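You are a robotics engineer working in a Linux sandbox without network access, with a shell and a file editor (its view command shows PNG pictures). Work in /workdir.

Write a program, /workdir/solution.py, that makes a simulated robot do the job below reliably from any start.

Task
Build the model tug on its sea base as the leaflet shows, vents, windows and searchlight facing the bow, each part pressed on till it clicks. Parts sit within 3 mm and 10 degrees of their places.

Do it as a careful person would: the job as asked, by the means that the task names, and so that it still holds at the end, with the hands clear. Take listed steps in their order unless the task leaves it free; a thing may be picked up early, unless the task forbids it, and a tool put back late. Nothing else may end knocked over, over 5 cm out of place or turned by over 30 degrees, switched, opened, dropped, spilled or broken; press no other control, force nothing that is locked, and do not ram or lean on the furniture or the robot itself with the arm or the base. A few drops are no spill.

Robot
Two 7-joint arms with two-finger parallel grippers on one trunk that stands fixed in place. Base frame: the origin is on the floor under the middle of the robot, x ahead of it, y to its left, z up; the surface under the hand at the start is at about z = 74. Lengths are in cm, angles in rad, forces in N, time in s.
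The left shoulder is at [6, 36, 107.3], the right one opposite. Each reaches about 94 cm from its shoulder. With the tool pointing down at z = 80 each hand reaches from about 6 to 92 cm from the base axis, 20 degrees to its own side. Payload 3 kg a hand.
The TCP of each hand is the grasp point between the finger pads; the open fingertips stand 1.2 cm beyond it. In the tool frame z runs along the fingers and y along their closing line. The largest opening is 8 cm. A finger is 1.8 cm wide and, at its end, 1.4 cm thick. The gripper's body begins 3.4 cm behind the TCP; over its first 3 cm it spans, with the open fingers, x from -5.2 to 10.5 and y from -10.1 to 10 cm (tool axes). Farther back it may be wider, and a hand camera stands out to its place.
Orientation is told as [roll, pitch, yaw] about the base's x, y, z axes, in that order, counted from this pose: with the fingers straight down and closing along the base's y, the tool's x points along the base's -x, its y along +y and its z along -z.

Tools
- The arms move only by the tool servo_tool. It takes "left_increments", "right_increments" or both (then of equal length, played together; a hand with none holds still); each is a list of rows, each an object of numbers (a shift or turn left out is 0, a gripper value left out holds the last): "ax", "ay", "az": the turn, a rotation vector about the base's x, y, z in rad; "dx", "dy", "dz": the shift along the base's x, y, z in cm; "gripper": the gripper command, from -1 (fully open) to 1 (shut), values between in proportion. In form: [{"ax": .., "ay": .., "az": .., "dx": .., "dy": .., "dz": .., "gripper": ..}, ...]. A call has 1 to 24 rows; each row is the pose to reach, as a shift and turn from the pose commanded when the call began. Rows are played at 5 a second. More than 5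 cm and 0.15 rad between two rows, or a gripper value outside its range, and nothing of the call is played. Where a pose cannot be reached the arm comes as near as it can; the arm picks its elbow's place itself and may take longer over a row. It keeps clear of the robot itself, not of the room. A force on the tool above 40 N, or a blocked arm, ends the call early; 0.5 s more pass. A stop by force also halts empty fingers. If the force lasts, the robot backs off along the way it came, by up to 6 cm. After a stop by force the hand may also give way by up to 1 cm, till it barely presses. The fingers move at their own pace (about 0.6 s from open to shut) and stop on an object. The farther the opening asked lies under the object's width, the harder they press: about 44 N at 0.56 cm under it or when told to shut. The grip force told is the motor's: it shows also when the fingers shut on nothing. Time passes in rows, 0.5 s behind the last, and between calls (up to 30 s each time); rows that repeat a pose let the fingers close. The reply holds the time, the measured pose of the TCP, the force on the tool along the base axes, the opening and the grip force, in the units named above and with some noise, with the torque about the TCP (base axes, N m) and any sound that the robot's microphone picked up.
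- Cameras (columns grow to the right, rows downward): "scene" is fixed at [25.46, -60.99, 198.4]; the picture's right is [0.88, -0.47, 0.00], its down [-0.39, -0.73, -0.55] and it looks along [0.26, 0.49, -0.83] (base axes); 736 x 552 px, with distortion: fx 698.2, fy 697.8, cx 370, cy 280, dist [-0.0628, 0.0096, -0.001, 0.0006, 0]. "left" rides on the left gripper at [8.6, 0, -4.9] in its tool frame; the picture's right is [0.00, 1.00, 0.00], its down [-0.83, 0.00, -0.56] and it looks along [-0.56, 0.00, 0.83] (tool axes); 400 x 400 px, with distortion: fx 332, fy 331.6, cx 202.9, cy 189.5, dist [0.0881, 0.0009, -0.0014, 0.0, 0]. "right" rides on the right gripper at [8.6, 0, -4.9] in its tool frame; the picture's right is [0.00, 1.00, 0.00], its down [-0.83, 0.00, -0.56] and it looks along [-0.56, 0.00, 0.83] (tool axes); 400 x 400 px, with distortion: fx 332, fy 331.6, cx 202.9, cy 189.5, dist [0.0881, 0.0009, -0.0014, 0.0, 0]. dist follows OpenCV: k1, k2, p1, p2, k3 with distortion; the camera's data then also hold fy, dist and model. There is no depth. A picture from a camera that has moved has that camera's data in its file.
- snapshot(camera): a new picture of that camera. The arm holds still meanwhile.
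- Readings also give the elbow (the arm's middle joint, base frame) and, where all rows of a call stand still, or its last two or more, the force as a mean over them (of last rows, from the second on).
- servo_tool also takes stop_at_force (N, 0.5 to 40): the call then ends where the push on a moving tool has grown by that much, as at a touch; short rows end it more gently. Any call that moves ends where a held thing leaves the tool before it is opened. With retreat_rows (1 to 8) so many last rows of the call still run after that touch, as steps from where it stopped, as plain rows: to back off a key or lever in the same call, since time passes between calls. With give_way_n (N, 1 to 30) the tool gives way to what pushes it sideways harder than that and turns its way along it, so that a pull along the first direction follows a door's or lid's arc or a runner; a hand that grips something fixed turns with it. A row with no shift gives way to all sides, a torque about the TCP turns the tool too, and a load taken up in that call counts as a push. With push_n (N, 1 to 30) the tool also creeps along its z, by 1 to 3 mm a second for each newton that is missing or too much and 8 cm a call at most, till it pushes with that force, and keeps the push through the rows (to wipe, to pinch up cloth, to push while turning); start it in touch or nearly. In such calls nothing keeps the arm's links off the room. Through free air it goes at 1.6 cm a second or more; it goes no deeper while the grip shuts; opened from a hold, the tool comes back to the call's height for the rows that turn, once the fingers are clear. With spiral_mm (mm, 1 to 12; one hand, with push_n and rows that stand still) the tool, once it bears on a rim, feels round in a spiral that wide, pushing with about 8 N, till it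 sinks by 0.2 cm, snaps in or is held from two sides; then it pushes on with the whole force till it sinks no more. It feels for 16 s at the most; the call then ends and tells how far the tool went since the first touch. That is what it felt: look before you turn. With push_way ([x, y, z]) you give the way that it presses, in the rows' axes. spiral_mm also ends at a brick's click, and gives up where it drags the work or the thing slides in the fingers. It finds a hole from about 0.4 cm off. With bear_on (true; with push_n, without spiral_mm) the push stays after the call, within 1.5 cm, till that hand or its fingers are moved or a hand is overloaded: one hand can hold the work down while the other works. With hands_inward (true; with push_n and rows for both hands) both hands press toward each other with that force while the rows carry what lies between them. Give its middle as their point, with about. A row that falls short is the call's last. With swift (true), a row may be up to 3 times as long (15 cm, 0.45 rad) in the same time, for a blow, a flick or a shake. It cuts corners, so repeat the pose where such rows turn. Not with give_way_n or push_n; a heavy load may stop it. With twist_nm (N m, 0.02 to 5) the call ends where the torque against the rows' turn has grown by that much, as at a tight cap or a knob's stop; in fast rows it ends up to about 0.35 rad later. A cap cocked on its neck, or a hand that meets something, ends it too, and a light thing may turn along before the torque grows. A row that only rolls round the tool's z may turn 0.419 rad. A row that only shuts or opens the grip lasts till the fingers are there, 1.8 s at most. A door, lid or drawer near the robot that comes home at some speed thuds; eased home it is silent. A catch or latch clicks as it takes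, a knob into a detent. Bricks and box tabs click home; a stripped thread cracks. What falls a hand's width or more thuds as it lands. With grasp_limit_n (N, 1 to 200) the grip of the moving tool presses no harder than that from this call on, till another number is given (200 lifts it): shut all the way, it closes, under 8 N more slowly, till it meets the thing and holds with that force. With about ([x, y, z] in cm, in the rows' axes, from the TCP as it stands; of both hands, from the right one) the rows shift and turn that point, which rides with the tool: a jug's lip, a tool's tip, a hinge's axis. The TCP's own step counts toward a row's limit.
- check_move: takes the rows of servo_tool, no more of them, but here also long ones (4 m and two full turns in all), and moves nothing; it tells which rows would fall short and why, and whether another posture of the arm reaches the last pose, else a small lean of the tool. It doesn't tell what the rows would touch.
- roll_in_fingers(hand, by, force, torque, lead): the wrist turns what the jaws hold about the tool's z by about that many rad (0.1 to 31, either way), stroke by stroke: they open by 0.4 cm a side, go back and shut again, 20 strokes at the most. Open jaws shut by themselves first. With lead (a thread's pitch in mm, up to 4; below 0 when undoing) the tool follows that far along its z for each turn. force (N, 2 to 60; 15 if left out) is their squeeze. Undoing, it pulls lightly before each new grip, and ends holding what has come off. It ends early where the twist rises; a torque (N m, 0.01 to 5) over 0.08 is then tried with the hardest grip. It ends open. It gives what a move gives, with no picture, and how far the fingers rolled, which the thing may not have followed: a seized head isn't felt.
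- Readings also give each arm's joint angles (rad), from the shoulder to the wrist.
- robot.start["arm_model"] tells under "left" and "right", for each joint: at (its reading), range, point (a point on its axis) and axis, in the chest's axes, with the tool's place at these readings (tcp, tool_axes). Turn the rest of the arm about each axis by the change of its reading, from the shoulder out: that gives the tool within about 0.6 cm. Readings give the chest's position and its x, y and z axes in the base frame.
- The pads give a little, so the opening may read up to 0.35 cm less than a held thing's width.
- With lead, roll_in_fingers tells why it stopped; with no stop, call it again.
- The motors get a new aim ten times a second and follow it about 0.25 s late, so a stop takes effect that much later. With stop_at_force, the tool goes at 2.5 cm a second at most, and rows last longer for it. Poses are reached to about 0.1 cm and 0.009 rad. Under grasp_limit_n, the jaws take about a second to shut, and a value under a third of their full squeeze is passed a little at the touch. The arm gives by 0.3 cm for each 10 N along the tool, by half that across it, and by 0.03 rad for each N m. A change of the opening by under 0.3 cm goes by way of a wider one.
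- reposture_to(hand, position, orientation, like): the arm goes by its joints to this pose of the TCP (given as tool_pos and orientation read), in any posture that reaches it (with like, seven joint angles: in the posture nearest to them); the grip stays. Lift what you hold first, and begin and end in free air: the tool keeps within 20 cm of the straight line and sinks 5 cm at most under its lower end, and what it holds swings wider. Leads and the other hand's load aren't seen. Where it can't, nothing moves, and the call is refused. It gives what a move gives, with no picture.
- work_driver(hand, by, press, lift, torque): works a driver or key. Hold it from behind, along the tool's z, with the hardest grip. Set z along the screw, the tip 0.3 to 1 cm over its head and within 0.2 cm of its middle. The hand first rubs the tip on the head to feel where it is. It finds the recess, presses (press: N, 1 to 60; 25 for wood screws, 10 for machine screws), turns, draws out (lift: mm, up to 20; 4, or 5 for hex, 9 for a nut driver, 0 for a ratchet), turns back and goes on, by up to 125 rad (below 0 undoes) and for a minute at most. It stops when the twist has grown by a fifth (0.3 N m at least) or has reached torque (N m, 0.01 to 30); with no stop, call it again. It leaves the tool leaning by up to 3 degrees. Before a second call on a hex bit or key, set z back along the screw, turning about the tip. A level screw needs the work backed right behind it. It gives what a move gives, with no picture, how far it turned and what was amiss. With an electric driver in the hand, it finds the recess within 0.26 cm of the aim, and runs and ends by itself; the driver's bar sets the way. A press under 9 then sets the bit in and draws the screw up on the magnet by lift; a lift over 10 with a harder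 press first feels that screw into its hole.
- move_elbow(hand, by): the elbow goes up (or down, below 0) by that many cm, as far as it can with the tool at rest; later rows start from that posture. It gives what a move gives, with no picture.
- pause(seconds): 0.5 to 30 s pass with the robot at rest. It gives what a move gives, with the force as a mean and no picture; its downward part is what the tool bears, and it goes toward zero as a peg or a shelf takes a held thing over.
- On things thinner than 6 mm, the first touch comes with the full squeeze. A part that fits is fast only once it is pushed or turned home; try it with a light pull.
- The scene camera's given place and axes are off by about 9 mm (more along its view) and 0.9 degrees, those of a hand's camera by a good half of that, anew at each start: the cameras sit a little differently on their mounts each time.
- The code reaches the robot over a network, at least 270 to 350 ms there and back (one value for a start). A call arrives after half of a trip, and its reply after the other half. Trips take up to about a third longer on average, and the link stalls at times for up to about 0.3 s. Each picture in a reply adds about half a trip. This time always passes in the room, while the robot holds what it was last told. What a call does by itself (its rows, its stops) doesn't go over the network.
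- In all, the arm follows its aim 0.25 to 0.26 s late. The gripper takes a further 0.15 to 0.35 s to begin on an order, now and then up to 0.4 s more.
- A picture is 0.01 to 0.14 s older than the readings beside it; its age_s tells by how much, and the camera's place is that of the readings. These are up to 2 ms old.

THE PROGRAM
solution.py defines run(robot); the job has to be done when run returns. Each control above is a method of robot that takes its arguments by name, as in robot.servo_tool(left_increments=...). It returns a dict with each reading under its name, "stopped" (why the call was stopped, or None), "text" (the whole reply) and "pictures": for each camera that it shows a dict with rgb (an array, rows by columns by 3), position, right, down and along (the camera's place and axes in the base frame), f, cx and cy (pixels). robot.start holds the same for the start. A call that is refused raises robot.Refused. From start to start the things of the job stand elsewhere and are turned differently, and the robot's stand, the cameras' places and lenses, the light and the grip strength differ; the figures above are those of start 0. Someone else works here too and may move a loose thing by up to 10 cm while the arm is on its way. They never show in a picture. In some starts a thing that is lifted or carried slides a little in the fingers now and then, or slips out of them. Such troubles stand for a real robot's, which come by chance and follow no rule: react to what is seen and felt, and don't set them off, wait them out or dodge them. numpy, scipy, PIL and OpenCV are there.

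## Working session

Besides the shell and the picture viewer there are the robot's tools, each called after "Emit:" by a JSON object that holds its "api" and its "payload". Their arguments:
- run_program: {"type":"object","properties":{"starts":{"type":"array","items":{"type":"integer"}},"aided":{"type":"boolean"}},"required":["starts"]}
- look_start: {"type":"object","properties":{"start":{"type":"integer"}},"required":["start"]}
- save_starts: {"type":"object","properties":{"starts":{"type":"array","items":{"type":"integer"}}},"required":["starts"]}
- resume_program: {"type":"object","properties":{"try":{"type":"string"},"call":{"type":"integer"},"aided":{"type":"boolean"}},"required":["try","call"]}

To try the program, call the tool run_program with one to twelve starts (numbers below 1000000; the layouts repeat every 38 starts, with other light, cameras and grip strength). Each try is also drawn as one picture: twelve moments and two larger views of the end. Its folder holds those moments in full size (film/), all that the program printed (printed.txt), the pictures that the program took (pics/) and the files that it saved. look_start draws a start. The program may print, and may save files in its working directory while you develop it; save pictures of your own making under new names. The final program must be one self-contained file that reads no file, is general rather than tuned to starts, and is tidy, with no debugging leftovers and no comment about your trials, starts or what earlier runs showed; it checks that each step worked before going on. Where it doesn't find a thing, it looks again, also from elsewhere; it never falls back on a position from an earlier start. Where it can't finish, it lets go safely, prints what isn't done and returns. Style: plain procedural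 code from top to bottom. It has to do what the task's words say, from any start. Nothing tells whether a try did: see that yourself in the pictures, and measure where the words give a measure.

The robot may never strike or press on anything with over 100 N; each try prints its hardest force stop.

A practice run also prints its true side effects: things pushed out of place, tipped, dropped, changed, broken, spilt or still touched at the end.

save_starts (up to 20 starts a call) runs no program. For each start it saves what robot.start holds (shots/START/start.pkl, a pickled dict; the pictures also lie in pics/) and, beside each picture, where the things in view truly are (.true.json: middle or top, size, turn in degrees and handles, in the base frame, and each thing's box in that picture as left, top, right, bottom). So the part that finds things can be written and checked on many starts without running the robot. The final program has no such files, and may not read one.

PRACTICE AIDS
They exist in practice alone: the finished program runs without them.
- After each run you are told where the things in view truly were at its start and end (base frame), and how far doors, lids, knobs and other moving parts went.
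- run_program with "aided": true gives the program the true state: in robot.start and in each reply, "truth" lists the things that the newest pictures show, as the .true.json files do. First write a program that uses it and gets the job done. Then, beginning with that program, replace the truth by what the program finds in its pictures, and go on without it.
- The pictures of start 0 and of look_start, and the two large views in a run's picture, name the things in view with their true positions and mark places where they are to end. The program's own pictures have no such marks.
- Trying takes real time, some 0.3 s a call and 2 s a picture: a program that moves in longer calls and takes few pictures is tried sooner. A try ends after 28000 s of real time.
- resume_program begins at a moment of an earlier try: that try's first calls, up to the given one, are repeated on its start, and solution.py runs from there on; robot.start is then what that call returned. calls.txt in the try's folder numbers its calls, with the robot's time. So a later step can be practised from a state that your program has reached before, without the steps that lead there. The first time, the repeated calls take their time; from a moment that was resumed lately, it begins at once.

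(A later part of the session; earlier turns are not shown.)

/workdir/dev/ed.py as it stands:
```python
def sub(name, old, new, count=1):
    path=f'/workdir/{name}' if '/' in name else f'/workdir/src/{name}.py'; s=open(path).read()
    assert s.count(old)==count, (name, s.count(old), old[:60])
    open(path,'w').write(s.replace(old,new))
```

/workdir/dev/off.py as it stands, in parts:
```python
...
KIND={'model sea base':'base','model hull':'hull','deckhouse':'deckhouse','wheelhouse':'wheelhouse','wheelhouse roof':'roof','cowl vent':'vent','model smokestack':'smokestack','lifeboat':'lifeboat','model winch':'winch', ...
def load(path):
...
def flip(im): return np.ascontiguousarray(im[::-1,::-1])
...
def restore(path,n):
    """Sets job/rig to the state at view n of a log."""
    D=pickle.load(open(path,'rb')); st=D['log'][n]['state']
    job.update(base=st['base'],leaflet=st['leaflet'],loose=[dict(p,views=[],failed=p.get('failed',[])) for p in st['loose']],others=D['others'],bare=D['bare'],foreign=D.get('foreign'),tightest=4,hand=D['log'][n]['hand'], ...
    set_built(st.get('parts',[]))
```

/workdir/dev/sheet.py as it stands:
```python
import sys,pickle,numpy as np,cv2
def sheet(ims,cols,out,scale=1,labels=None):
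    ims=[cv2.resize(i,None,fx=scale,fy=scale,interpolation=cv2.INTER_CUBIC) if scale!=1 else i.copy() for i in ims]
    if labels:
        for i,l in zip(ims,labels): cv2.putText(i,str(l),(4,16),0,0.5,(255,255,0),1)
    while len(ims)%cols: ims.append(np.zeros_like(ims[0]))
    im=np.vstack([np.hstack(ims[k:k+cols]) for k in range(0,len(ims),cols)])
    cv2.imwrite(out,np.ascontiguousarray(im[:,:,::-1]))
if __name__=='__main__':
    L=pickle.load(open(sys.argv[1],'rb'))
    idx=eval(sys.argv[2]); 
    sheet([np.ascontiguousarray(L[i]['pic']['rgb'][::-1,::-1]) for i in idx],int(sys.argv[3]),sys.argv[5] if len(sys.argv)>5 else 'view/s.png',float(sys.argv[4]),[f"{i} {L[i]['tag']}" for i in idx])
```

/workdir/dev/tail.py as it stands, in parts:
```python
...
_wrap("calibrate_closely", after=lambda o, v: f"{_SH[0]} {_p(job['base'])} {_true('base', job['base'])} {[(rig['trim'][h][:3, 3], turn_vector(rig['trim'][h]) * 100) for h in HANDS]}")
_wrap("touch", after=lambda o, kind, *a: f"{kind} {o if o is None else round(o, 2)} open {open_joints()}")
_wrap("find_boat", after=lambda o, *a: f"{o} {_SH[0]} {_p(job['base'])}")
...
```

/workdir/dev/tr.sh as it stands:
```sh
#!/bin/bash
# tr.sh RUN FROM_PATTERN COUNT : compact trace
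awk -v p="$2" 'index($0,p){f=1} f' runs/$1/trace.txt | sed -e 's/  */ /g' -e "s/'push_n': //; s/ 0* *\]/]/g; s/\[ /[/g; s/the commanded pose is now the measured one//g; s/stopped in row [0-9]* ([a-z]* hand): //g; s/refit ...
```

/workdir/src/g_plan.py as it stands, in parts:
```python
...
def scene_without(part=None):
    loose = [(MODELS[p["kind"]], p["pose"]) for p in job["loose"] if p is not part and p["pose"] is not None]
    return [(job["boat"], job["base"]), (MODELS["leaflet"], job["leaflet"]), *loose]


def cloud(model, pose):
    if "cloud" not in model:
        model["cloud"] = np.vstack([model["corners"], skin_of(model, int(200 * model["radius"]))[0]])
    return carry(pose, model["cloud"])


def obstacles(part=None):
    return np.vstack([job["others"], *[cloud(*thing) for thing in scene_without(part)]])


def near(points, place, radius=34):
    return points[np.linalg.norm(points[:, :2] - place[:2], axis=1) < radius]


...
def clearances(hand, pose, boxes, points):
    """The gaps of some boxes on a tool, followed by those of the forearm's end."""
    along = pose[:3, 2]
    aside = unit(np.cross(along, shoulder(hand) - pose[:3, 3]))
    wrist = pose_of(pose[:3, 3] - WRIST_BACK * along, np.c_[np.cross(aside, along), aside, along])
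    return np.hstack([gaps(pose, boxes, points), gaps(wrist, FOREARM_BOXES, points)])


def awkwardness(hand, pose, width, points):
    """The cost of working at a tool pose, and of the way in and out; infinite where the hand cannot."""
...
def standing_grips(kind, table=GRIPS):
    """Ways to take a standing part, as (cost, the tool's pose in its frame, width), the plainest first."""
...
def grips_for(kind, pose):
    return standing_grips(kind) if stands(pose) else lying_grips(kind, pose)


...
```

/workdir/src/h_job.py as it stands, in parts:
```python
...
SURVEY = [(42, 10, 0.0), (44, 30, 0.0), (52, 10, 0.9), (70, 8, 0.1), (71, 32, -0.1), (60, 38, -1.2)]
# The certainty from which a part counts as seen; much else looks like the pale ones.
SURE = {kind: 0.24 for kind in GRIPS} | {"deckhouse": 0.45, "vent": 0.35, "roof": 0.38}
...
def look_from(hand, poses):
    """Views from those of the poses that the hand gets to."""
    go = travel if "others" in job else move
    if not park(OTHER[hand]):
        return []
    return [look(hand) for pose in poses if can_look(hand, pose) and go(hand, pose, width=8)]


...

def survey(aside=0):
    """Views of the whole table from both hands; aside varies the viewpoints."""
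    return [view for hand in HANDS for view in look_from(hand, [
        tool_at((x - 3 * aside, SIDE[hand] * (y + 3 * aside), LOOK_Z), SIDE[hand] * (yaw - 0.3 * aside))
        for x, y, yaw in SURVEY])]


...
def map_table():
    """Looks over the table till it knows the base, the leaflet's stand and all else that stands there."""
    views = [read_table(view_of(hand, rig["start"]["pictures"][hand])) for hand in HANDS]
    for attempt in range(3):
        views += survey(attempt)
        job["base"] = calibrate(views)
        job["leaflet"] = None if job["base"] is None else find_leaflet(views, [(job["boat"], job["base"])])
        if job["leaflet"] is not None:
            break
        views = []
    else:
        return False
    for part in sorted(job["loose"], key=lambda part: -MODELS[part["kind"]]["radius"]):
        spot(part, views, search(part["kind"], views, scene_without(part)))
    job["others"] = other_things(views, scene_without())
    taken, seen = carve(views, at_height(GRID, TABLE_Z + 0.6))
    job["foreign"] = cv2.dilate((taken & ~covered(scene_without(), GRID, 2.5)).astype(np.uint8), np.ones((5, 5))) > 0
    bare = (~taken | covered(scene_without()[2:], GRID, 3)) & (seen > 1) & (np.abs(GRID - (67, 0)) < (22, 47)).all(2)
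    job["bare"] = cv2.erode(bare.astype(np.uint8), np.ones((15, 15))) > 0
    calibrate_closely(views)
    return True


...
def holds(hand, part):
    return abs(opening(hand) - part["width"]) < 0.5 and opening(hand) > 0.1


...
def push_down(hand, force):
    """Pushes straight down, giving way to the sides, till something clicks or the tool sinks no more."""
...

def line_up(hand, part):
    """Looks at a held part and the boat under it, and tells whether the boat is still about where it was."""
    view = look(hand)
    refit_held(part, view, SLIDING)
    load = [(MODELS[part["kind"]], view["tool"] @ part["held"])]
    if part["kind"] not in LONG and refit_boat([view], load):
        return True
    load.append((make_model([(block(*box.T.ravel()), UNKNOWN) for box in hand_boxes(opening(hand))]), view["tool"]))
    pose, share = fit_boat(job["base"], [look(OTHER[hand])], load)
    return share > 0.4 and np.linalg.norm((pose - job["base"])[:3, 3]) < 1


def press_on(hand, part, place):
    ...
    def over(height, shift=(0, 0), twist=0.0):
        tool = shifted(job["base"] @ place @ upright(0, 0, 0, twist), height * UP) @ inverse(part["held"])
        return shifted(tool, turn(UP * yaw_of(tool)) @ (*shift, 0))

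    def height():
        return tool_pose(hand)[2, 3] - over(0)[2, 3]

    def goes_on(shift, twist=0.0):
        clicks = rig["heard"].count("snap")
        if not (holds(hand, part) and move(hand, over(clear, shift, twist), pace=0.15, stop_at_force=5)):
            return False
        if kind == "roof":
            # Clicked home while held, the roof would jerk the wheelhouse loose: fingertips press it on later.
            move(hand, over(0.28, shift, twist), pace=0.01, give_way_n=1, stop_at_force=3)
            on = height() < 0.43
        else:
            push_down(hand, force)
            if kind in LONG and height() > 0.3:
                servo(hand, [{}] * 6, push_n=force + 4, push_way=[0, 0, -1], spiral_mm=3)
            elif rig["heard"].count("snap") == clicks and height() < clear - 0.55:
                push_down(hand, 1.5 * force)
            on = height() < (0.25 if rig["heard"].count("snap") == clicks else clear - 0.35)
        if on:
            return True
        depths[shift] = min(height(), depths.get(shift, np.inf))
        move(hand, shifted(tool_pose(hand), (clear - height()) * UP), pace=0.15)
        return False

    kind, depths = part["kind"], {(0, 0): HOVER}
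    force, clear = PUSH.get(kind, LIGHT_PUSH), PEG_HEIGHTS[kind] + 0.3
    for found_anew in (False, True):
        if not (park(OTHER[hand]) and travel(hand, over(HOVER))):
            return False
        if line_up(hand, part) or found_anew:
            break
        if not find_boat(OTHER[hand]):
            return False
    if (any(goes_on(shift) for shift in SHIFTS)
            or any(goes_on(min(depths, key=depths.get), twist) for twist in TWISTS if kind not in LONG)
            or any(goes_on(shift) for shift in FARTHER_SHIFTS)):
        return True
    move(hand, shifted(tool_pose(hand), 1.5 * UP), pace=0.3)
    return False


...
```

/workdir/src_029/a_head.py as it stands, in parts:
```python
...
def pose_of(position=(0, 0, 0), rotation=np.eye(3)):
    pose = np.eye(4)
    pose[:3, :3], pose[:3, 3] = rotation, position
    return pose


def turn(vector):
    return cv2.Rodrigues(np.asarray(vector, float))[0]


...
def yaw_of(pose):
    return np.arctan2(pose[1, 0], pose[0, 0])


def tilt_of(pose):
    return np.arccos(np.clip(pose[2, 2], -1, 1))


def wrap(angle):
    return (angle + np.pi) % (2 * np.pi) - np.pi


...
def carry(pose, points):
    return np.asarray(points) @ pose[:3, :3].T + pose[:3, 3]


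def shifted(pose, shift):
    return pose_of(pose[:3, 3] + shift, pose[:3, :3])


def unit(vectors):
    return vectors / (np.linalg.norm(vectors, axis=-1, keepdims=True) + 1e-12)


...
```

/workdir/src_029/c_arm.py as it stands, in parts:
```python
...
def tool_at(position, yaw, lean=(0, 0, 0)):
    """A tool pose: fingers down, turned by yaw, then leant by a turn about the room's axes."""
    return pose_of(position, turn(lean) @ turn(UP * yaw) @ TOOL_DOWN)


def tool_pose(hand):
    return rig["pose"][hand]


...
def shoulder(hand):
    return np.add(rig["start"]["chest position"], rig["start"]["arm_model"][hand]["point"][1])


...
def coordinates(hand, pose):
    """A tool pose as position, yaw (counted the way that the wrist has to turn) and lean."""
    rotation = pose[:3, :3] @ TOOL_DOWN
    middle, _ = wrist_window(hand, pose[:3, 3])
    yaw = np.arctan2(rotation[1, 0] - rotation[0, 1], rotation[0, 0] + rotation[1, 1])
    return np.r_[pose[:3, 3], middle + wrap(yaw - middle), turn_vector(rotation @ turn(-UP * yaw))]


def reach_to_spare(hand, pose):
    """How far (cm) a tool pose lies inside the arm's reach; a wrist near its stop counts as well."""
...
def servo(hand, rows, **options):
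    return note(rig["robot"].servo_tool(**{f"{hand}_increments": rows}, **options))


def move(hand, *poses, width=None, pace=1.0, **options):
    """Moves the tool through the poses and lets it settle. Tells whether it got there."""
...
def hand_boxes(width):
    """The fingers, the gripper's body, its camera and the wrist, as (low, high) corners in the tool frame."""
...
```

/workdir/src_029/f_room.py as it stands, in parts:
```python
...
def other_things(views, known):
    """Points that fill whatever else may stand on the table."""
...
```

```bash
cd /workdir; ls shots; ls shots/3 shots/3/pics; python3 - <<'EOF'
import json,glob
for s in (3,):
    T={}
    for f in glob.glob(f'shots/{s}/**/*.true.json',recursive=True):
        d=json.load(open(f)); 
        for t in (d if isinstance(d,list) else d.get('things')):
            T[(t['name'],tuple(t['centre']))]=t
    for t in T.values(): print({k:v for k,v in t.items() if k!='box'})
EOF
```

```text
0
1
10
11
12
13
14
15
16
17
18
19
2
3
4
5
6
7
8
9
shots/3:
pics
start.pkl

shots/3/pics:
000_left.json
000_left.png
000_left.true.json
000_right.json
000_right.png
000_right.true.json
000_scene.json
000_scene.png
000_scene.true.json
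{'name': 'model sea base', 'centre': [66.9, -9.1, 75.6], 'size': [33.0, 14.6, 3.3], 'yaw': -87.0, 'tilt': 0, 'foot_top_z': [74.0, 77.3]}
{'name': 'model hull', 'centre': [80.1, -14.1, 76.0], 'size': [26.0, 5.6, 3.9], 'yaw': -90.0, 'tilt': 0, 'foot_top_z': [74.0, 77.9]}
{'name': 'deckhouse', 'centre': [84.7, 21.4, 75.5], 'size': [13.8, 3.6, 3.1], 'yaw': -45.0, 'tilt': 0, 'foot_top_z': [74.0, 77.1]}
{'name': 'wheelhouse', 'centre': [53.8, 24.2, 75.5], 'size': [3.2, 3.4, 3.1], 'yaw': 48.0, 'tilt': 0, 'foot_top_z': [74.0, 77.1]}
{'name': 'wheelhouse roof', 'centre': [53.0, -12.5, 75.1], 'size': [3.9, 4.0, 2.3], 'yaw': 105.0, 'tilt': 0, 'foot_top_z': [74.0, 76.3]}
{'name': 'cowl vent', 'centre': [50.4, -5.0, 75.9], 'size': [1.4, 1.5, 3.8], 'yaw': 163.0, 'tilt': 0, 'foot_top_z': [74.0, 77.8]}
{'name': 'cowl vent', 'centre': [54.2, -18.8, 75.9], 'size': [1.4, 1.5, 3.8], 'yaw': 87.0, 'tilt': 0, 'foot_top_z': [74.0, 77.8]}
{'name': 'model smokestack', 'centre': [50.8, -36.0, 76.9], 'size': [2.4, 2.4, 5.8], 'yaw': -127.0, 'tilt': 0, 'foot_top_z': [74.0, 79.8]}
{'name': 'lifeboat', 'centre': [88.8, -39.1, 74.6], 'size': [3.4, 1.6, 1.3], 'yaw': -172.0, 'tilt': 0, 'foot_top_z': [74.0, 75.3]}
{'name': 'model winch', 'centre': [69.1, -40.9, 75.0], 'size': [2.0, 2.6, 2.1], 'yaw': -77.0, 'tilt': 0, 'foot_top_z': [74.0, 76.1]}
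{'name': 'model mast', 'centre': [59.6, -42.4, 78.8], 'size': [1.5, 3.4, 9.7], 'yaw': -38.0, 'tilt': 0, 'foot_top_z': [74.0, 83.7]}
{'name': 'model buoy', 'centre': [77.9, 7.1, 75.9], 'size': [2.3, 2.3, 3.8], 'yaw': -93.0, 'tilt': 0, 'foot_top_z': [74.0, 77.8]}
{'name': 'baffle ring', 'centre': [64.0, 36.0, 74.8], 'size': [8.4, 8.4, 1.6], 'yaw': -90.0, 'tilt': 0, 'foot_top_z': [74.0, 75.6]}
{'name': 'red speaker capsule', 'centre': [53.8, 35.0, 74.8], 'size': [4.2, 4.2, 1.7], 'yaw': -90.0, 'tilt': 0, 'foot_top_z': [74.0, 75.7]}
{'name': 'small green-based valve', 'centre': [69.1, -54.1, 77.5], 'size': [2.1, 2.1, 5.4], 'yaw': -110.0, 'tilt': 0, 'foot_top_z': [74.8, 80.2]}
{'name': 'pointer knob', 'centre': [61.2, -55.0, 75.0], 'size': [2.5, 2.5, 2.0], 'yaw': -55.0, 'tilt': 0, 'foot_top_z': [74.0, 76.0]}
```

```bash
cd /workdir; grep -H "find_leaflet" runs/029*/trace.txt runs/019*/trace.txt | sed 's/.*start//; s/\/trace.*->//' | tr '\n' ';'; echo; cat > dev/t29.py <<'EOF'
exec(open('/workdir/dev/off.py').read())
path='runs/029_start3/log.pkl'; log,T=load(path); restore(path,len(log)-1)
part=[p for p in job['loose'] if p['kind']=='lifeboat'][0]; print(part['pose'][:3,3],np.degrees(yaw_of(part['pose'])))
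pts=obstacles(part); around=near(np.vstack([pts,cloud(MODELS['lifeboat'],part['pose'])]),part['pose'][:3,3])
rows=[]
for c,g,w in standing_grips('lifeboat'):
    t=part['pose']@g; sp=min(reach_to_spare('right',shifted(t,s)) for s in (0*UP,-3*t[:3,2],3*UP,9*UP-4*t[:3,2]))
    ap,ab=clearances('right',t,hand_boxes(w+GAP),around)
    rows.append((sp,c,np.degrees(coordinates('right',t)[3:6]).round(),ap.round(1),ab.round(1)))
for r in sorted(rows,key=first)[-5:]: print(*r)
print(near(job['others'],part['pose'][:3,3],15).shape, job['leaflet'][:3,3])
EOF
python3 dev/t29.py
```

```text
1 [83.44 -6.98 74.  ] y-0.1 t0.0;11 [83.42  3.07 74.  ] y0.3 t0.0;16 [83.43  7.83 74.  ] y0.1 t0.0;2 [83.3  -1.85 74.  ] y0.1 t0.0;3 [ 88.39 -11.95  74.  ] y0.1 t0.0;5 [88.36  7.94 74.  ] y0.1 t0.0;6 [83.34  3.1  74.  ] y0.0 t0.0;7 [83.37  2.93 74.  ] y-0.0 t0.0;0 [88.46  8.07 74.  ] y0.1 t0.0;1 [83.45 -6.96 74.  ] y-0.1 t0.0;13 [83.65  3.28 74.  ] y0.1 t0.0;16 [83.43  7.83 74.  ] y0.0 t0.0;2 [83.31 -1.83 74.  ] y0.1 t0.0;3 [ 88.39 -11.96  74.  ] y0.1 t0.0;4 [83.3   3.05 74.  ] y-0.0 t0.0;5 [88.41  7.93 74.  ] y0.1 t0.0;6 [83.38  3.12 74.  ] y0.0 t0.0;7 [83.36  2.93 74.  ] y-0.0 t0.0;
[ 88.854 -39.075  74.   ] -171.95251664649368
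0.2994516888410743 0.3839724354387525 [188.   2. -11.] [ 0.8  0.8  1.   0.8  0.8  1.6  0.5  1.   2.   2.   2.   1.9 -2.4  2. ] [ 0.2  1.7  2.9  0.2  1.7  2.9  4.5  6.8  5.1  6.5  6.1 10.2 14.2 13.5]
0.7271445069333504 1.4660765716752369 [188.   6. -42.] [ 0.8  0.8  1.   0.8  0.8  1.1  1.6  0.   2.   2.   2.   1.4 -3.   0.7] [0.2 1.2 2.2 0.2 1.2 2.2 2.9 4.  1.6 5.4 8.6 5.1 2.8 2.3]
0.7397098226973364 1.117010721276371 [188.   4. -32.] [ 0.8  0.8  1.   0.8  0.8  1.3  1.6  0.7  2.   2.   2.   2.  -3.1  2. ] [0.2 1.4 2.5 0.2 1.4 2.5 3.5 5.1 2.8 5.9 8.1 7.  7.  6.2]
0.7535290343043188 0.767944870877505 [188.   3. -22.] [ 0.8  0.8  1.   0.8  0.8  1.4  1.1  1.1  2.   2.   2.   2.  -3.   2. ] [ 0.2  1.6  2.7  0.2  1.6  2.7  4.1  6.   3.9  6.3  7.3  8.7 10.7  9.9]
2.972083925015454 0.767944870877505 [  8.   3. -22.] [ 0.8  0.8  1.4  0.8  0.8  1.   1.1  1.1  2.   2.   2.   2.  -3.   2. ] [ 0.2  1.6  2.7  0.2  1.6  2.7  4.1  6.   5.9  3.3  0.9  8.7 10.7  9.9]
(127, 3) [ 88.388 -11.948  74.   ]
```

```bash
cd /workdir; cat dev/t25.py; python3 - <<'EOF'
exec(open('/workdir/dev/off.py').read())
import matplotlib
EOF
```

```text
exec(open('/workdir/dev/off.py').read())
ims=[]
for path in sorted(glob.glob('runs/019*/log.pkl')+glob.glob('runs/020*/log.pkl')):
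    D=pickle.load(open(path,'rb')); o=D.get('others')
    if o is None: continue
    im=np.full((75*4,120*4,3),255,np.uint8)
    if D.get('bare') is not None:
        for x,y in GRID[D['bare']][::3]: im[int((106-x)*4),int((60-y)*4)]=(200,255,200)
    for x,y,z in o[np.argsort(o[:,2])]: cv2.circle(im,(int((60-y)*4),int((106-x)*4)),2,(0,int(255-(z-74)*12),int((z-74)*12)),-1)
    for x in (40,60,80,100): cv2.line(im,(0,(106-x)*4),(479,(106-x)*4),(200,200,200))
    cv2.putText(im,path[5:-8],(200,20),0,0.5,(0,0,0)); im[:,-1]=0; ims.append(im)
ims+=[ims[0]*0]*(-len(ims)%3)
cv2.imwrite('view/a.png',np.vstack([np.hstack(ims[i:i+3]) for i in range(0,len(ims),3)]))Traceback (most recent call last):
  File "<stdin>", line 2, in <module>
ModuleNotFoundError: No module named 'matplotlib'
```

```bash
cd /workdir; sed -i "s#glob.glob('runs/019\*/log.pkl')+glob.glob('runs/020\*/log.pkl')#glob.glob(f'runs/{sys.argv[1]}*/log.pkl')#" dev/t25.py; python3 dev/t25.py 029; ls runs/029_start3 runs/029_start3/film
```

```text
runs/029_start3:
calls.txt
film
film.png
log.pkl
pics
printed.txt
solution.py
trace.txt

runs/029_start3/film:
00_0s.png
01_13s.png
02_20s.png
03_34s.png
04_49s.png
05_55s.png
06_66s.png
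07_76s.png
08_87s.png
09_133s.png
10_140s.png
11_155s.png
```

View /workdir/view/a.png

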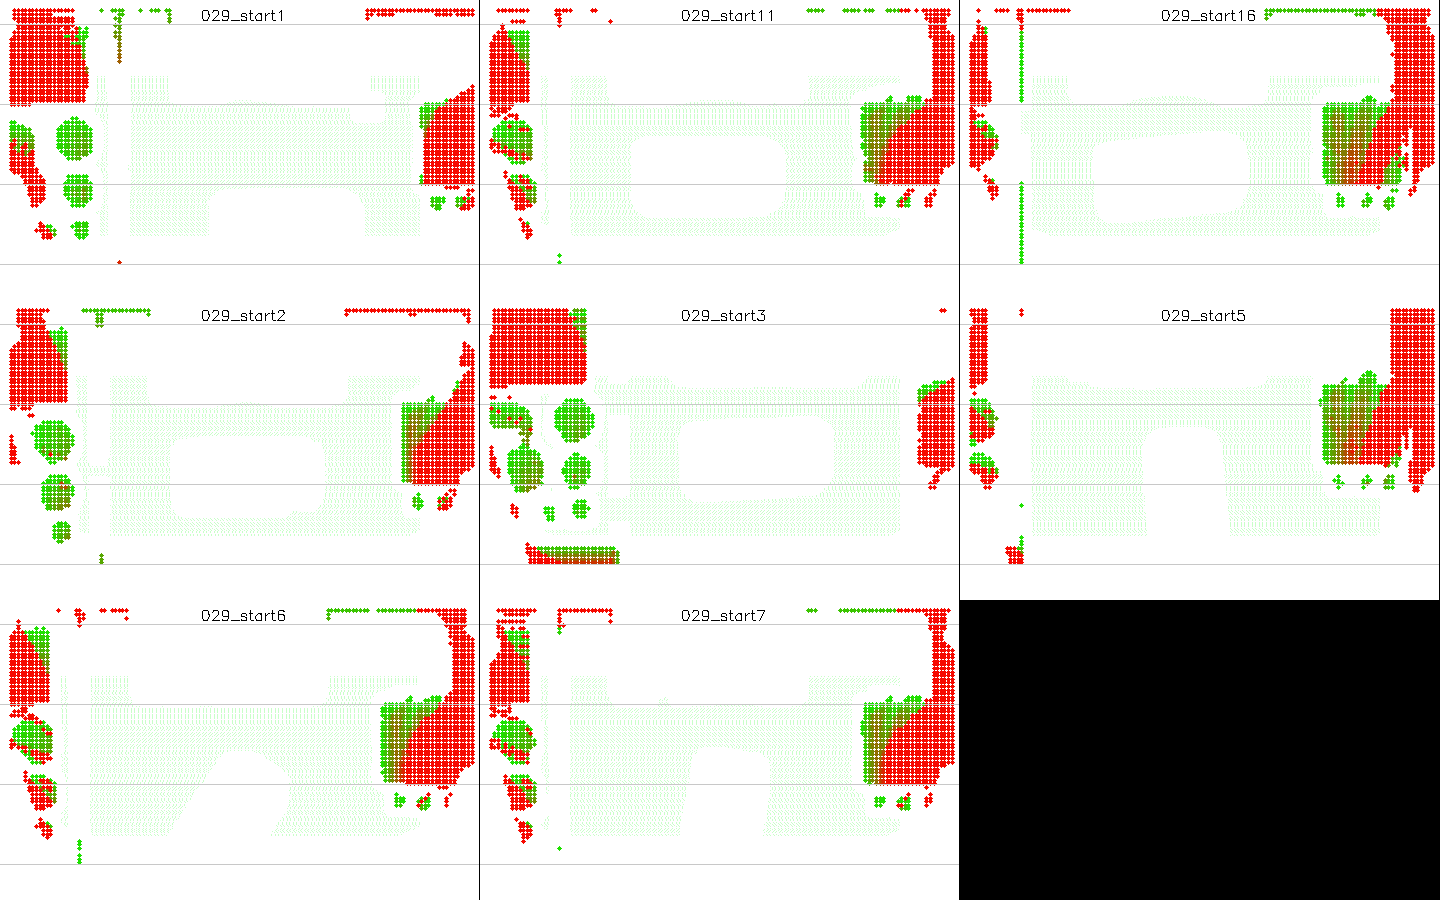

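View /workdir/shots/3/pics/000_scene.png

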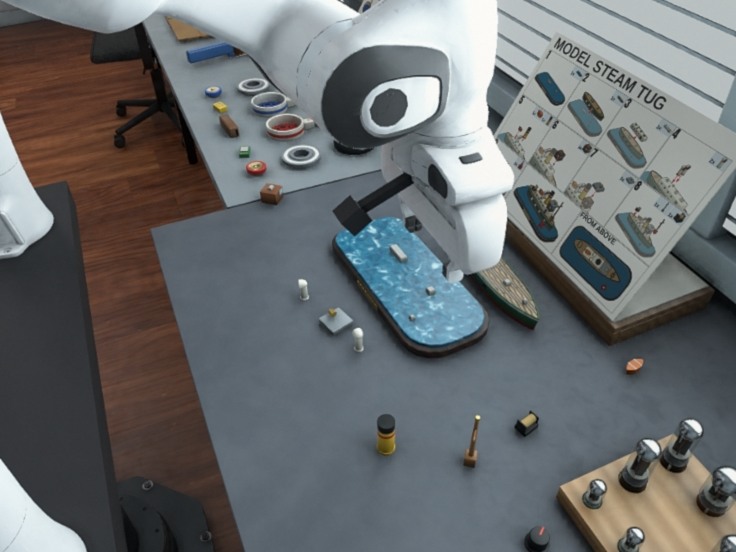

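```bash
cd /workdir; cat > dev/t30.py <<'EOF'
exec(open('/workdir/dev/off.py').read())
import json
def fk(hand,q):
    a=rig['start']['arm_model'][hand]; M=np.eye(4); P=[];A=[]
    for k in range(7):
        p=np.array(a['point'][k]); ax=np.array(a['axis'][k]); P.append(carry(M,p)); A.append(M[:3,:3]@ax)
        R=turn(ax*(q[k]-a['at'][k])); M=M@pose_of(p-R@p,R)
    c=np.array(rig['start']['chest position']); return np.array(P)+c,np.array(A)
rows=[]
for path in sorted(glob.glob('runs/029*/log.pkl')):
    log,T=load(path)
    for v in log:
        if v['tag'] in('grasp','line_up','pick_up'):
            P,A=fk(v['hand'],v['q']); t=v['tool']; along=t[:3,2]; aside=unit(np.cross(along,shoulder(v['hand'])-t[:3,3]))
            ang=np.degrees(np.arctan2(A[5]@np.cross(aside,along),A[5]@aside))
            rows.append((v['hand']=='left',ang,reach_to_spare(v['hand'],t),np.degrees(tilt_of(t[:3,:3]@TOOL_DOWN)),t[0,3],v['q'][4]))
r=np.array(rows)
for h in (1,0):
    for lo,hi in ((40,60),(60,72),(72,95)):
        m=(r[:,0]==h)&(r[:,4]>lo)&(r[:,4]<hi); a=np.degrees(wrap(np.radians(r[m,1])*2)/2)
        print('left' if h else 'right',lo,hi,m.sum(),'raw',np.median(np.abs(r[m,1])).round(),'swivel pct',np.percentile(a,(0,5,25,50,75,95,100)).round())
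print(rig['start']['arm_model']['left']['range'])
H={}
for f in glob.glob('shots/*/pics/*.true.json'):
    d=json.load(open(f))
    for t in (d if isinstance(d,list) else d.get('things')):
        if t['name'] not in KIND: H.setdefault(t['name'],[]).append((t['foot_top_z'][1],*t['centre'][:2],*t['size'][:2]))
for k,v in H.items():
    v=np.array(v)
    if v[0,0]>78: print(k,v[0,0],'x',v[:,1].min(),v[:,1].max(),'y',v[:,2].min(),v[:,2].max(),v[0,3:])
EOF
python3 dev/t30.py
```

```text
left 40 60 48 raw 20.0 swivel pct [-89. -37. -25. -16. -11.  24.  41.]
left 60 72 32 raw 16.0 swivel pct [-57. -42. -23. -14.  -5.   7.  33.]
left 72 95 27 raw 17.0 swivel pct [-38. -34. -19.  -5.   3.  34.  42.]
right 40 60 71 raw 12.0 swivel pct [-54. -17.   1.   9.  18.  32.  55.]
right 60 72 54 raw 11.0 swivel pct [-6. -3.  2. 11. 18. 25. 35.]
right 72 95 28 raw 12.0 swivel pct [-7. -5.  3. 12. 16. 28. 29.]
[[-2.86234, 2.86234], [-1.72788, 1.72788], [-2.86234, 2.86234], [0.10472, 3.03687], [-2.86234, 2.86234], [-0.57596, 3.12414], [-3.64774, 2.07694]]
small green-based valve 80.2 x 64.1 69.1 y -54.1 -29.1 [2.1 2.1]
black-based power valve 84.4 x 70.1 81.5 y -49.1 -29.1 [3.1 3.1]
model leaflet 104.5 x 94.0 94.0 y 2.4 2.4 [42.  19.3]
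```

```bash
cd /workdir; python3 - <<'EOF'
exec(open('/workdir/dev/off.py').read())
log,T=load('runs/029_start3/log.pkl')
ims=[flip(log[i]['rgb']) for i in (3,6,7,9,12,13)]
cv2.imwrite('view/a.png',np.vstack([np.hstack(ims[:3]),np.hstack(ims[3:])])[...,::-1])
EOF
```

```text
(no output)
```

View /workdir/view/a.png

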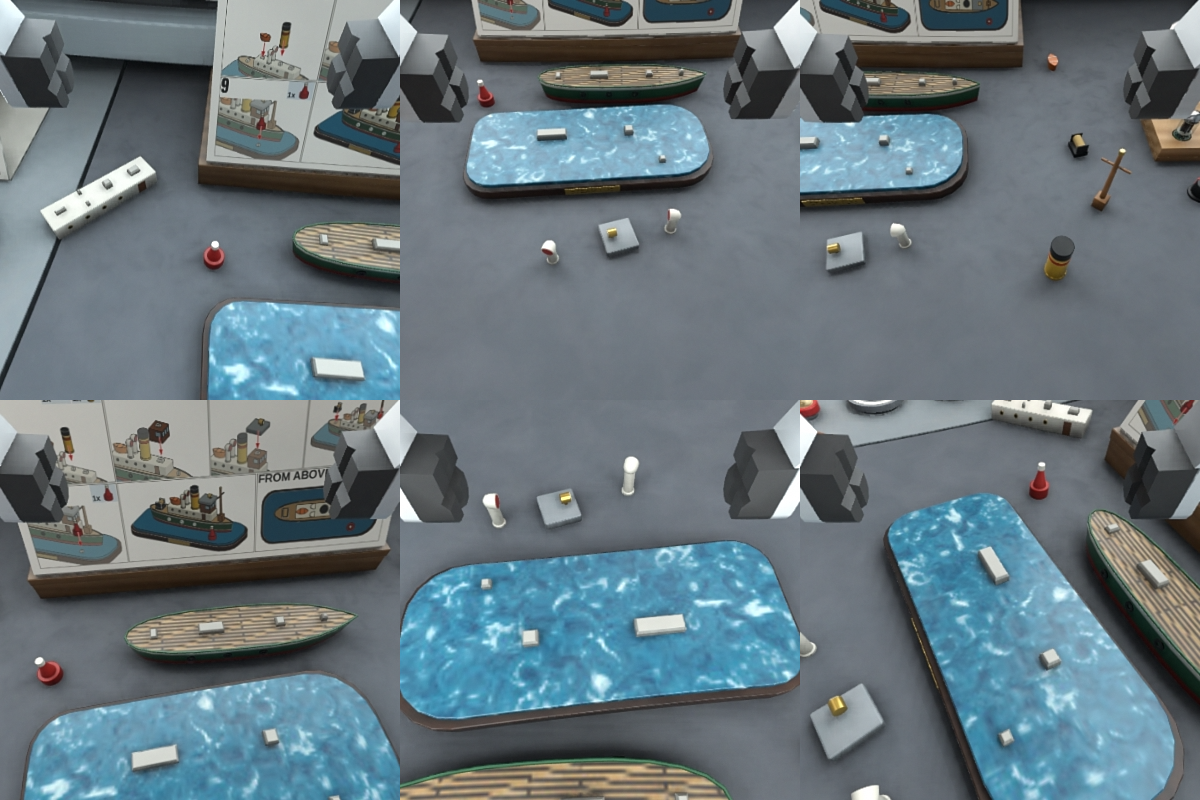

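```bash
cd /workdir; cat > dev/t29.py <<'EOF'
exec(open('/workdir/dev/off.py').read())
path=f'runs/{sys.argv[1]}/log.pkl'; log,T=load(path); kind=sys.argv[2]
restore(path,int(sys.argv[3]))
for part in [p for p in job['loose'] if p['kind']==kind]:
    print(part['pose'][:3,3],np.degrees(yaw_of(part['pose'])))
    pts=obstacles(part); around=near(np.vstack([pts,cloud(MODELS[kind],part['pose'])]),part['pose'][:3,3])
    rows=[]
    for (c,g,w),h in product(grips_for(kind,part['pose']),HANDS):
        t=part['pose']@g; a=awkwardness(h,t,w+GAP,around)
        if a<np.inf:
            shifts=(0*UP,-3*t[:3,2],3*UP,9*UP-4*t[:3,2])
            sp=min(reach_to_spare(h,shifted(t,s)) for s in shifts)
            ap,ab=np.min([clearances(h,shifted(t,s),hand_boxes(w+GAP),around) for s in shifts],axis=0)
            rows.append((round(a+c,1),round(c,1),h,round(sp,1),np.degrees(coordinates(h,t)[3:6]).round(),ap.round(1),ab[6:].min().round(1)))
    for r in sorted(rows,key=first)[:3]: print(*r)
EOF
python3 dev/t29.py 029_start1 vent 30; python3 dev/t29.py 029_start2 lifeboat 40; python3 - <<'EOF'
exec(open('/workdir/dev/off.py').read())
log,T=load('runs/029_start6/log.pkl'); l2,T=load('runs/029_start1/log.pkl')
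ims=[flip(log[i]['rgb']) for i in (7,8,10)]+[flip(l2[i]['rgb']) for i in (1,2,4)]
cv2.imwrite('view/a.png',np.vstack([np.hstack(ims[:3]),np.hstack(ims[3:])])[...,::-1])
EOF
```

```text
[ 71.919 -41.653  74.   ] 97.93814458206433
11.0 1.6 right 3.5 [ 38. -20.  25.] [ 0.7  0.7  0.5  0.4  0.4  0.5 -0.4  0.2  2.   1.1 -0.4  1.2  0.3  2. ] 3.1
11.0 2.1 right 3.2 [ 53. -34.  25.] [ 0.7  0.7  0.7  0.4  0.4  0.5  1.4  2.   2.   1.3 -0.4  2.   2.   2. ] 1.9
11.3 2.0 right 10.8 [128. -33. -26.] [ 0.5  0.4  0.5  0.7  0.7  0.7 -0.3 -0.3  2.   1.4  0.3  0.8 -0.4  2. ] 1.9
[ 60.66  -23.238  74.   ] 61.53389967503184
0.1 0.0 right 9.8 [152.  -0.  -0.] [0.7 0.7 0.7 0.7 0.7 0.7 1.6 1.4 2.  2.  2.  2.  2.  2. ] 5.5
0.3 0.3 right 12.4 [137.  -0.  -0.] [0.5 0.5 0.5 0.7 0.7 0.7 1.6 2.  2.  2.  2.  2.  2.  2. ] 5.5
0.4 0.4 right 9.7 [152.   5.  10.] [0.7 0.7 0.7 0.7 0.7 0.7 1.6 2.  2.  2.  2.  2.  2.  2. ] 3.4
[ 73.518 -35.393  74.   ] 173.4817103438971
8.5 3.1 right 9.6 [ 83. -32.   4.] [0.8 0.8 1.7 0.8 0.8 1.7 2.  2.  2.  1.7 0.  1.9 2.  2. ] 2.8
8.7 3.5 right 8.1 [ 83. -42.   5.] [0.8 0.8 1.6 0.8 0.8 1.5 2.  2.  0.8 2.  1.3 0.1 2.  2. ] 1.6
9.8 2.8 right 1.1 [-97. -22.   2.] [ 0.8  0.8  1.7  0.8  0.8  1.7  2.   2.   2.   1.6 -0.1  2.   1.8  2. ] 0.9
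```

View /workdir/view/a.png

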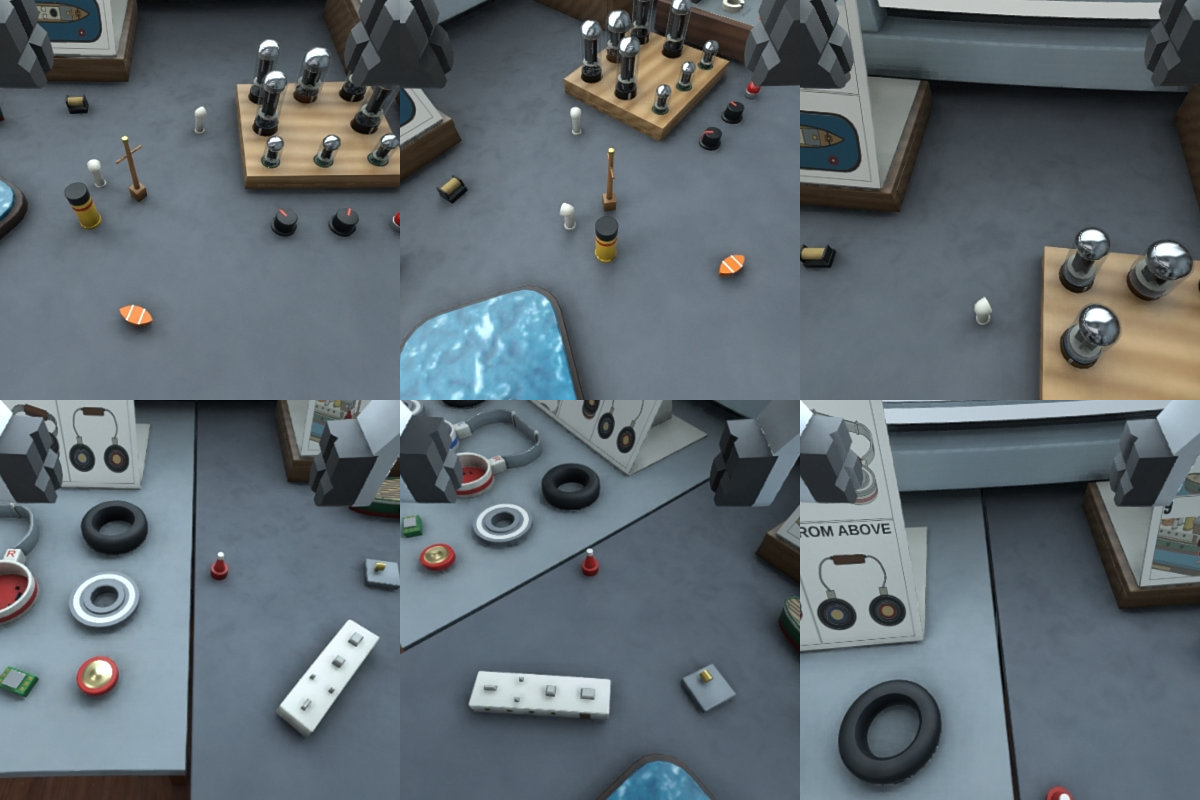

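```bash
cd /workdir; python3 - <<'EOF'
exec(open('/workdir/dev/off.py').read())
log,T=load('runs/029_start5/log.pkl'); l2,T=load('runs/029_start16/log.pkl')
a=cv2.imread('shots/5/pics/000_scene.png')[150:550,336:736]
ims=[a[...,::-1],flip(log[8]['rgb']),flip(l2[8]['rgb'])]
cv2.imwrite('view/a.png',np.hstack(ims)[...,::-1])
EOF
```

```text
(no output)
```

View /workdir/view/a.png

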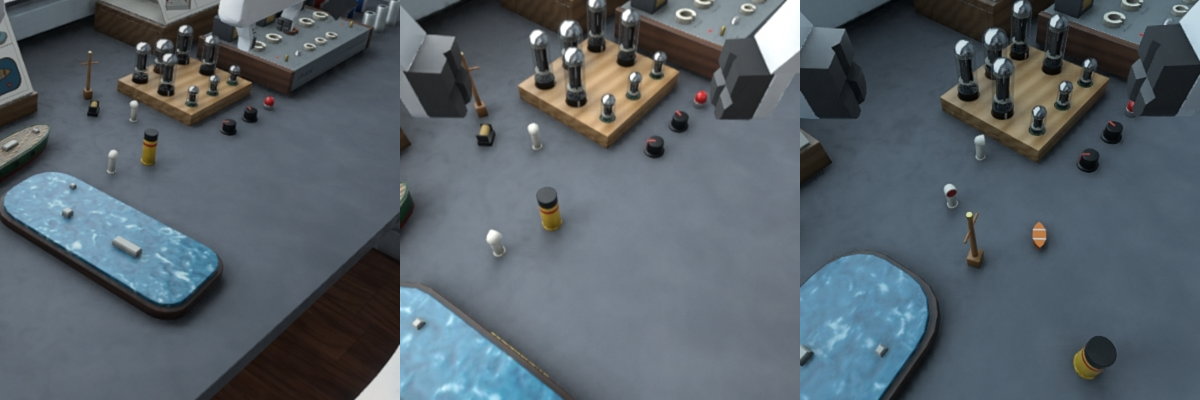

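```bash
cd /workdir; for s in 16 5 1; do echo "## $s"; dev/tr.sh 029_start$s "== lifeboat" 24 150 | awk '/fit_part (True|False)/{exit} {print}' | grep -v "boat True"; done; grep -h "w1.55" -A2 runs/029_start7/trace.txt | cut -c1-150
```

```text
## 16
254 698 fit_part =========== lifeboat
254 698 grasp [54.8 -21.33 74.] y126.2 t0.0 right cost 3.4 w1.55 [54.8 -21.33 75.55] y126 l[9. 7.]
259 712 recheck False #53 share 0.0 cert 0.66 None 
261 720 grasp False w8.0
261 720 seek lifeboat
268 734 search lifeboat 0.49[56. -26. 74.]t0 0.31[56. -27. 75.]t85 0.28[56. -26. 76.]t170
276 753 search lifeboat 0.51[56. -26. 74.]t0 0.27[56. -27. 75.]t85 0.23[56. -26. 76.]t168
276 753 seek [56.22 -26.3 74.] y126.7 t0.0 | err [0.02 -0.1 0.07] y0.7 tilt 0
276 753 grasp [56.22 -26.3 74.] y126.7 t0.0 right cost 0.6 w1.55 [56.22 -26.3 75.45] y-53 l[0. 0.]
279 763 recheck True #60 share 0.94 cert 0.53 [56.2 -26.32 74.] y126.9 t0.0 | err [0. -0.12 0.07] y0.9 tilt 0
283 770 held #61 share 0.85 w1.47 [-0.14 -0.17 1.44] | err [0.01 -0.24 -0.05] y0.8 tilt 0
284 772 press_on to [62.87 12.29 83.04] y96 l[-0. -0.]
288 782 held #62 share [0.88, 0.35, 0.31] w1.47 [-0.14 -0.18 1.4] | err [0.06 0.14 -0.1] y-0.4 tilt 2
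291 791 push_down 3 z83.59 [62.75 12.39] F[-0.5, 1.0, 2.8] open 0
295 801 push_down 3 z83.58 [62.69 12.34] F[0.0, 0.3, 2.4] open 0
298 807 > servo r {3} [62.96, 12.66, 82.98] F [1.0, -0.6, 2.9] w 1.47 ['heard: snap']
298 807 push_down 3 z82.98 [62.96 12.66] F[1.0, -0.6, 2.9] open -1
298 807 press_on True
## 5
153 391 fit_part =========== lifeboat
153 391 grasp [66.59 17.62 74.] y-79.4 t0.0 left cost 0.5 w1.55 [66.59 17.62 75.45] y-79 l[0. -0.]
158 405 recheck False #40 share 0.0 cert 0.77 None 
160 412 grasp False w7.95
160 412 seek lifeboat
167 425 search lifeboat 0.49[57. 18. 74.]t0 0.24[56. 17. 75.]t85 0.23[57. 18. 76.]t174
174 443 search lifeboat 0.52[57. 18. 74.]t0 0.23[57. 18. 76.]t167 0.23[56. 17. 75.]t85
174 443 seek [57.03 17.59 74.] y96.9 t0.0 | err [0.03 -0.01 0.07] y-0.1 tilt 0
174 443 grasp [57.03 17.59 74.] y96.9 t0.0 left cost 0.5 w1.55 [57.03 17.59 75.45] y-83 l[0. -0.]
177 454 recheck True #47 share 0.95 cert 0.48 [57.03 17.57 74.] y97.0 t0.0 | err [0.03 -0.03 0.07] y-0.0 tilt 0
181 461 held #48 share 0.95 w1.45 [0.02 0.05 1.44] | err [0.03 -0.07 -0.03] y-0.0 tilt 1
182 464 press_on to [50.11 4.37 83.04] y-175 l[-0. -0.]
186 472 held #49 share [0.87, 0.86, 0.29] w1.44 [0.02 0.03 1.41] | err [-0.25 -0.01 -0.09] y-0.4 tilt 1
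189 482 > servo l {3} [49.96, 4.23, 82.97] F [-1.2, 0.2, 2.5] w 1.44 ['heard: snap']
189 482 push_down 3 z82.97 [49.96 4.23] F[-1.2, 0.2, 2.5] open -1
189 482 press_on True
## 1
149 397 fit_part =========== lifeboat
149 397 seek lifeboat
182 459 search lifeboat 0.36[79. -32. 74.]t0
187 473 search lifeboat 0.14[79. -31. 74.]t0 0.06[80. -33. 74.]t0
205 514 search lifeboat 0.23[80. -32. 74.]t0 0.13[80. -32. 74.]t0
210 527 search lifeboat 0.49[79. -32. 74.]t0
210 527 seek [79.36 -32.06 74.] y106.2 t0.0 | err [0.06 -0.16 0.07] y1.2 tilt 0
210 527 grasp [79.36 -32.06 74.] y106.2 t0.0 right cost 6.9 w3.40 [79.36 -32.06 75.45] y16 l[0. -0.]
213 532 recheck True #62 share 0.98 cert 0.46 [79.35 -32.02 74.] y105.7 t0.0 | err [0.05 -0.12 0.07] y0.7 tilt 0
217 540 held #63 share 0.94 w3.21 [-0.06 -0.04 1.6] | err [0.14 -0.03 -0.08] y0.9 tilt 0
218 543 put_down lifeboat
218 543 best_release cost 0.0 lean 0 fall 0.0 lands 0
218 543 plan_rest [65.2 -19.6 74.] y150.0 t0.0
222 550 held #64 share [0.98, 0.98, 0.09] w3.21 [-0.05 -0.05 1.6] | err [0.03 0.08 0.02] y0.1 tilt 1
225 559 push_down 2 z75.58 [65.28 -19.72] F[0.2, 0.1, 0.4] open 0
227 563 grasp [65.2 -19.6 74.] y150.0 t0.0 right cost 0.5 w1.55 [65.2 -19.6 75.45] y-30 l[0. 0.]
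231 571 recheck True #65 share 0.99 cert 0.44 [65.34 -19.87 74.] y149.5 t0.0 | err [0.04 -0.07 0.06] y-0.5 tilt 0
235 578 held #66 share 0.86 w1.43 [-0.1 -0.04 1.47] | err [0.04 -0.13 -0.05] y-0.5 tilt 1
236 581 press_on to [50.26 -6.61 83.07] y91 l[-0. 0.]
240 590 held #67 share [0.94, 0.94, 0.24] w1.43 [-0.1 -0.05 1.47] | err [0.02 0.11 -0.03] y0.1 tilt 1
242 597 > servo r {3} [50.24, -6.43, 83.08] F [1.5, -0.3, 2.7] w 1.43 ['heard: snap']
242 597 push_down 3 z83.08 [50.24 -6.43] F[1.5, -0.3, 2.7] open -1
242 597 press_on True
176   442  grasp [ 52.63 -13.72  74.  ] y-154.3 t0.0 right cost 4.1 w1.55 [ 52.63 -13.72  75.69] y206 l[ 14. -29.]
180   453   recheck -> True #55 share 0.99 cert 0.43 [ 52.65 -13.71  74.  ] y-154.2 t0.0 | err [-0.05 -0.01  0.07] y-0.2 tilt 0
184   460  refit_held -> #56 share 0.82 w1.45 [-0.92 -0.01  1.43] | err [-0.1  -0.07 -0.08] y-0.1 tilt 0
```

```bash
cd /workdir; cat > /tmp/e3.py <<'EOF'
exec(open('/workdir/dev/ed.py').read())
sub('h_job','''# The certainty from which''','''# Views from over the table's sides tell how tall the things there are.
OUTLOOKS = [(48, 53, -0.5), (68, 50, -1.35)]
# The certainty from which''')
sub('h_job','''def survey(aside=0):
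    """Views of the whole table from both hands; aside varies the viewpoints."""
    return [view for hand in HANDS for view in look_from(hand, [
        tool_at((x - 3 * aside, SIDE[hand] * (y + 3 * aside), LOOK_Z), SIDE[hand] * (yaw - 0.3 * aside))
        for x, y, yaw in SURVEY])]
''','''def survey(aside=0, viewpoints=SURVEY):
    """Views of the whole table from both hands; aside varies the viewpoints."""
    return [view for hand in HANDS for view in look_from(hand, [
        tool_at((x - 3 * aside, SIDE[hand] * (y + 3 * aside), LOOK_Z), SIDE[hand] * (yaw - 0.3 * aside))
        for x, y, yaw in viewpoints])]
''')
sub('h_job','''    job["others"] = other_things(views, scene_without())
''','''    job["others"] = other_things(views + survey(0, OUTLOOKS), scene_without())
''')
sub('h_job','''    def goes_on(shift, twist=0.0):
        clicks = rig["heard"].count("snap")
        if not (holds(hand, part) and move(hand, over(clear, shift, twist), pace=0.15, stop_at_force=5)):
            return False
        if kind == "roof":
            # Clicked home while held, the roof would jerk the wheelhouse loose: fingertips press it on later.
            move(hand, over(0.28, shift, twist), pace=0.01, give_way_n=1, stop_at_force=3)
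            on = height() < 0.43
        else:
            push_down(hand, force)
            if kind in LONG and height() > 0.3:
                servo(hand, [{}] * 6, push_n=force + 4, push_way=[0, 0, -1], spiral_mm=3)
            elif rig["heard"].count("snap") == clicks and height() < clear - 0.55:
                push_down(hand, 1.5 * force)
            on = height() < (0.25 if rig["heard"].count("snap") == clicks else clear - 0.35)
        if on:
            return True
        depths[shift] = min(height(), depths.get(shift, np.inf))
        move(hand, shifted(tool_pose(hand), (clear - height()) * UP), pace=0.15)
        return False

    kind, depths = part["kind"], {(0, 0): HOVER}
''','''    def goes_on(shift, twist):
        if kind == "roof":
            # Clicked home while held, the roof would jerk the wheelhouse loose: fingertips press it on later.
            move(hand, over(0.28, shift, twist), pace=0.01, give_way_n=1, stop_at_force=3)
            return height() < 0.43
        clicks = rig["heard"].count("snap")
        push_down(hand, force)
        if kind in LONG and height() > 0.3:
            servo(hand, [{}] * 6, push_n=force + 4, push_way=[0, 0, -1], spiral_mm=3)
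        elif rig["heard"].count("snap") == clicks and height() < clear - 0.55:
            push_down(hand, 1.5 * force)
        return height() < (0.25 if rig["heard"].count("snap") == clicks else clear - 0.35)

    kind, depths = part["kind"], {}
''')
sub('h_job','''    if (any(goes_on(shift) for shift in SHIFTS)
            or any(goes_on(min(depths, key=depths.get), twist) for twist in TWISTS if kind not in LONG)
            or any(goes_on(shift) for shift in FARTHER_SHIFTS)):
        return True
''','''    for shift, twist in offsets_to_try(kind, depths):
        if not (holds(hand, part) and move(hand, over(clear, shift, twist), pace=0.15, stop_at_force=4)):
            break
        if goes_on(shift, twist):
            return True
        depths[shift] = min(height(), depths.get(shift, np.inf))
        move(hand, shifted(tool_pose(hand), (clear - height()) * UP), pace=0.15)
''')
sub('h_job','''def line_up(hand, part):''','''def offsets_to_try(kind, depths):
    """Shifts and twists with which to feel for a peg. The twists are tried where the part came down deepest."""
    yield from ((shift, 0) for shift in SHIFTS)
    yield from ((min(depths, key=depths.get), twist) for twist in TWISTS if kind not in LONG)
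    yield from ((shift, 0) for shift in FARTHER_SHIFTS)


def line_up(hand, part):''')
EOF
python3 /tmp/e3.py; sed -i 's/^_wrap("touch", after=lambda o, kind, \*a:/_wrap("touch", after=lambda o, kind, *a:/' dev/tail.py; python3 - <<'EOF'
exec(open('/workdir/dev/off.py').read())
path='runs/029_start1/log.pkl'; log,T=load(path)
idx=[i for i,v in enumerate(log) if v['tag'] in('seek','sweeps','look_round','survey') and i>28]
print([(i,log[i]['tag'],log[i]['call']) for i in idx][:40])
sel=[i for i in idx if 182<log[i]['call']<=187 or 205<log[i]['call']<=210]
print(sel)
ims=[flip(log[i]['rgb']) for i in sel]
cv2.imwrite('view/a.png',np.hstack(ims)[...,::-1])
EOF
```

```text
[(40, 'survey', 154), (41, 'survey', 156), (42, 'survey', 158), (43, 'survey', 160), (44, 'survey', 163), (45, 'survey', 165), (46, 'survey', 171), (47, 'survey', 173), (48, 'survey', 175), (49, 'survey', 177), (50, 'survey', 179), (51, 'survey', 182), (52, 'look_round', 185), (53, 'look_round', 187), (54, 'look_round', 192), (55, 'look_round', 194), (56, 'look_round', 196), (57, 'look_round', 201), (58, 'look_round', 203), (59, 'look_round', 205), (60, 'look_round', 208), (61, 'look_round', 210)]
[52, 53, 60, 61]
```

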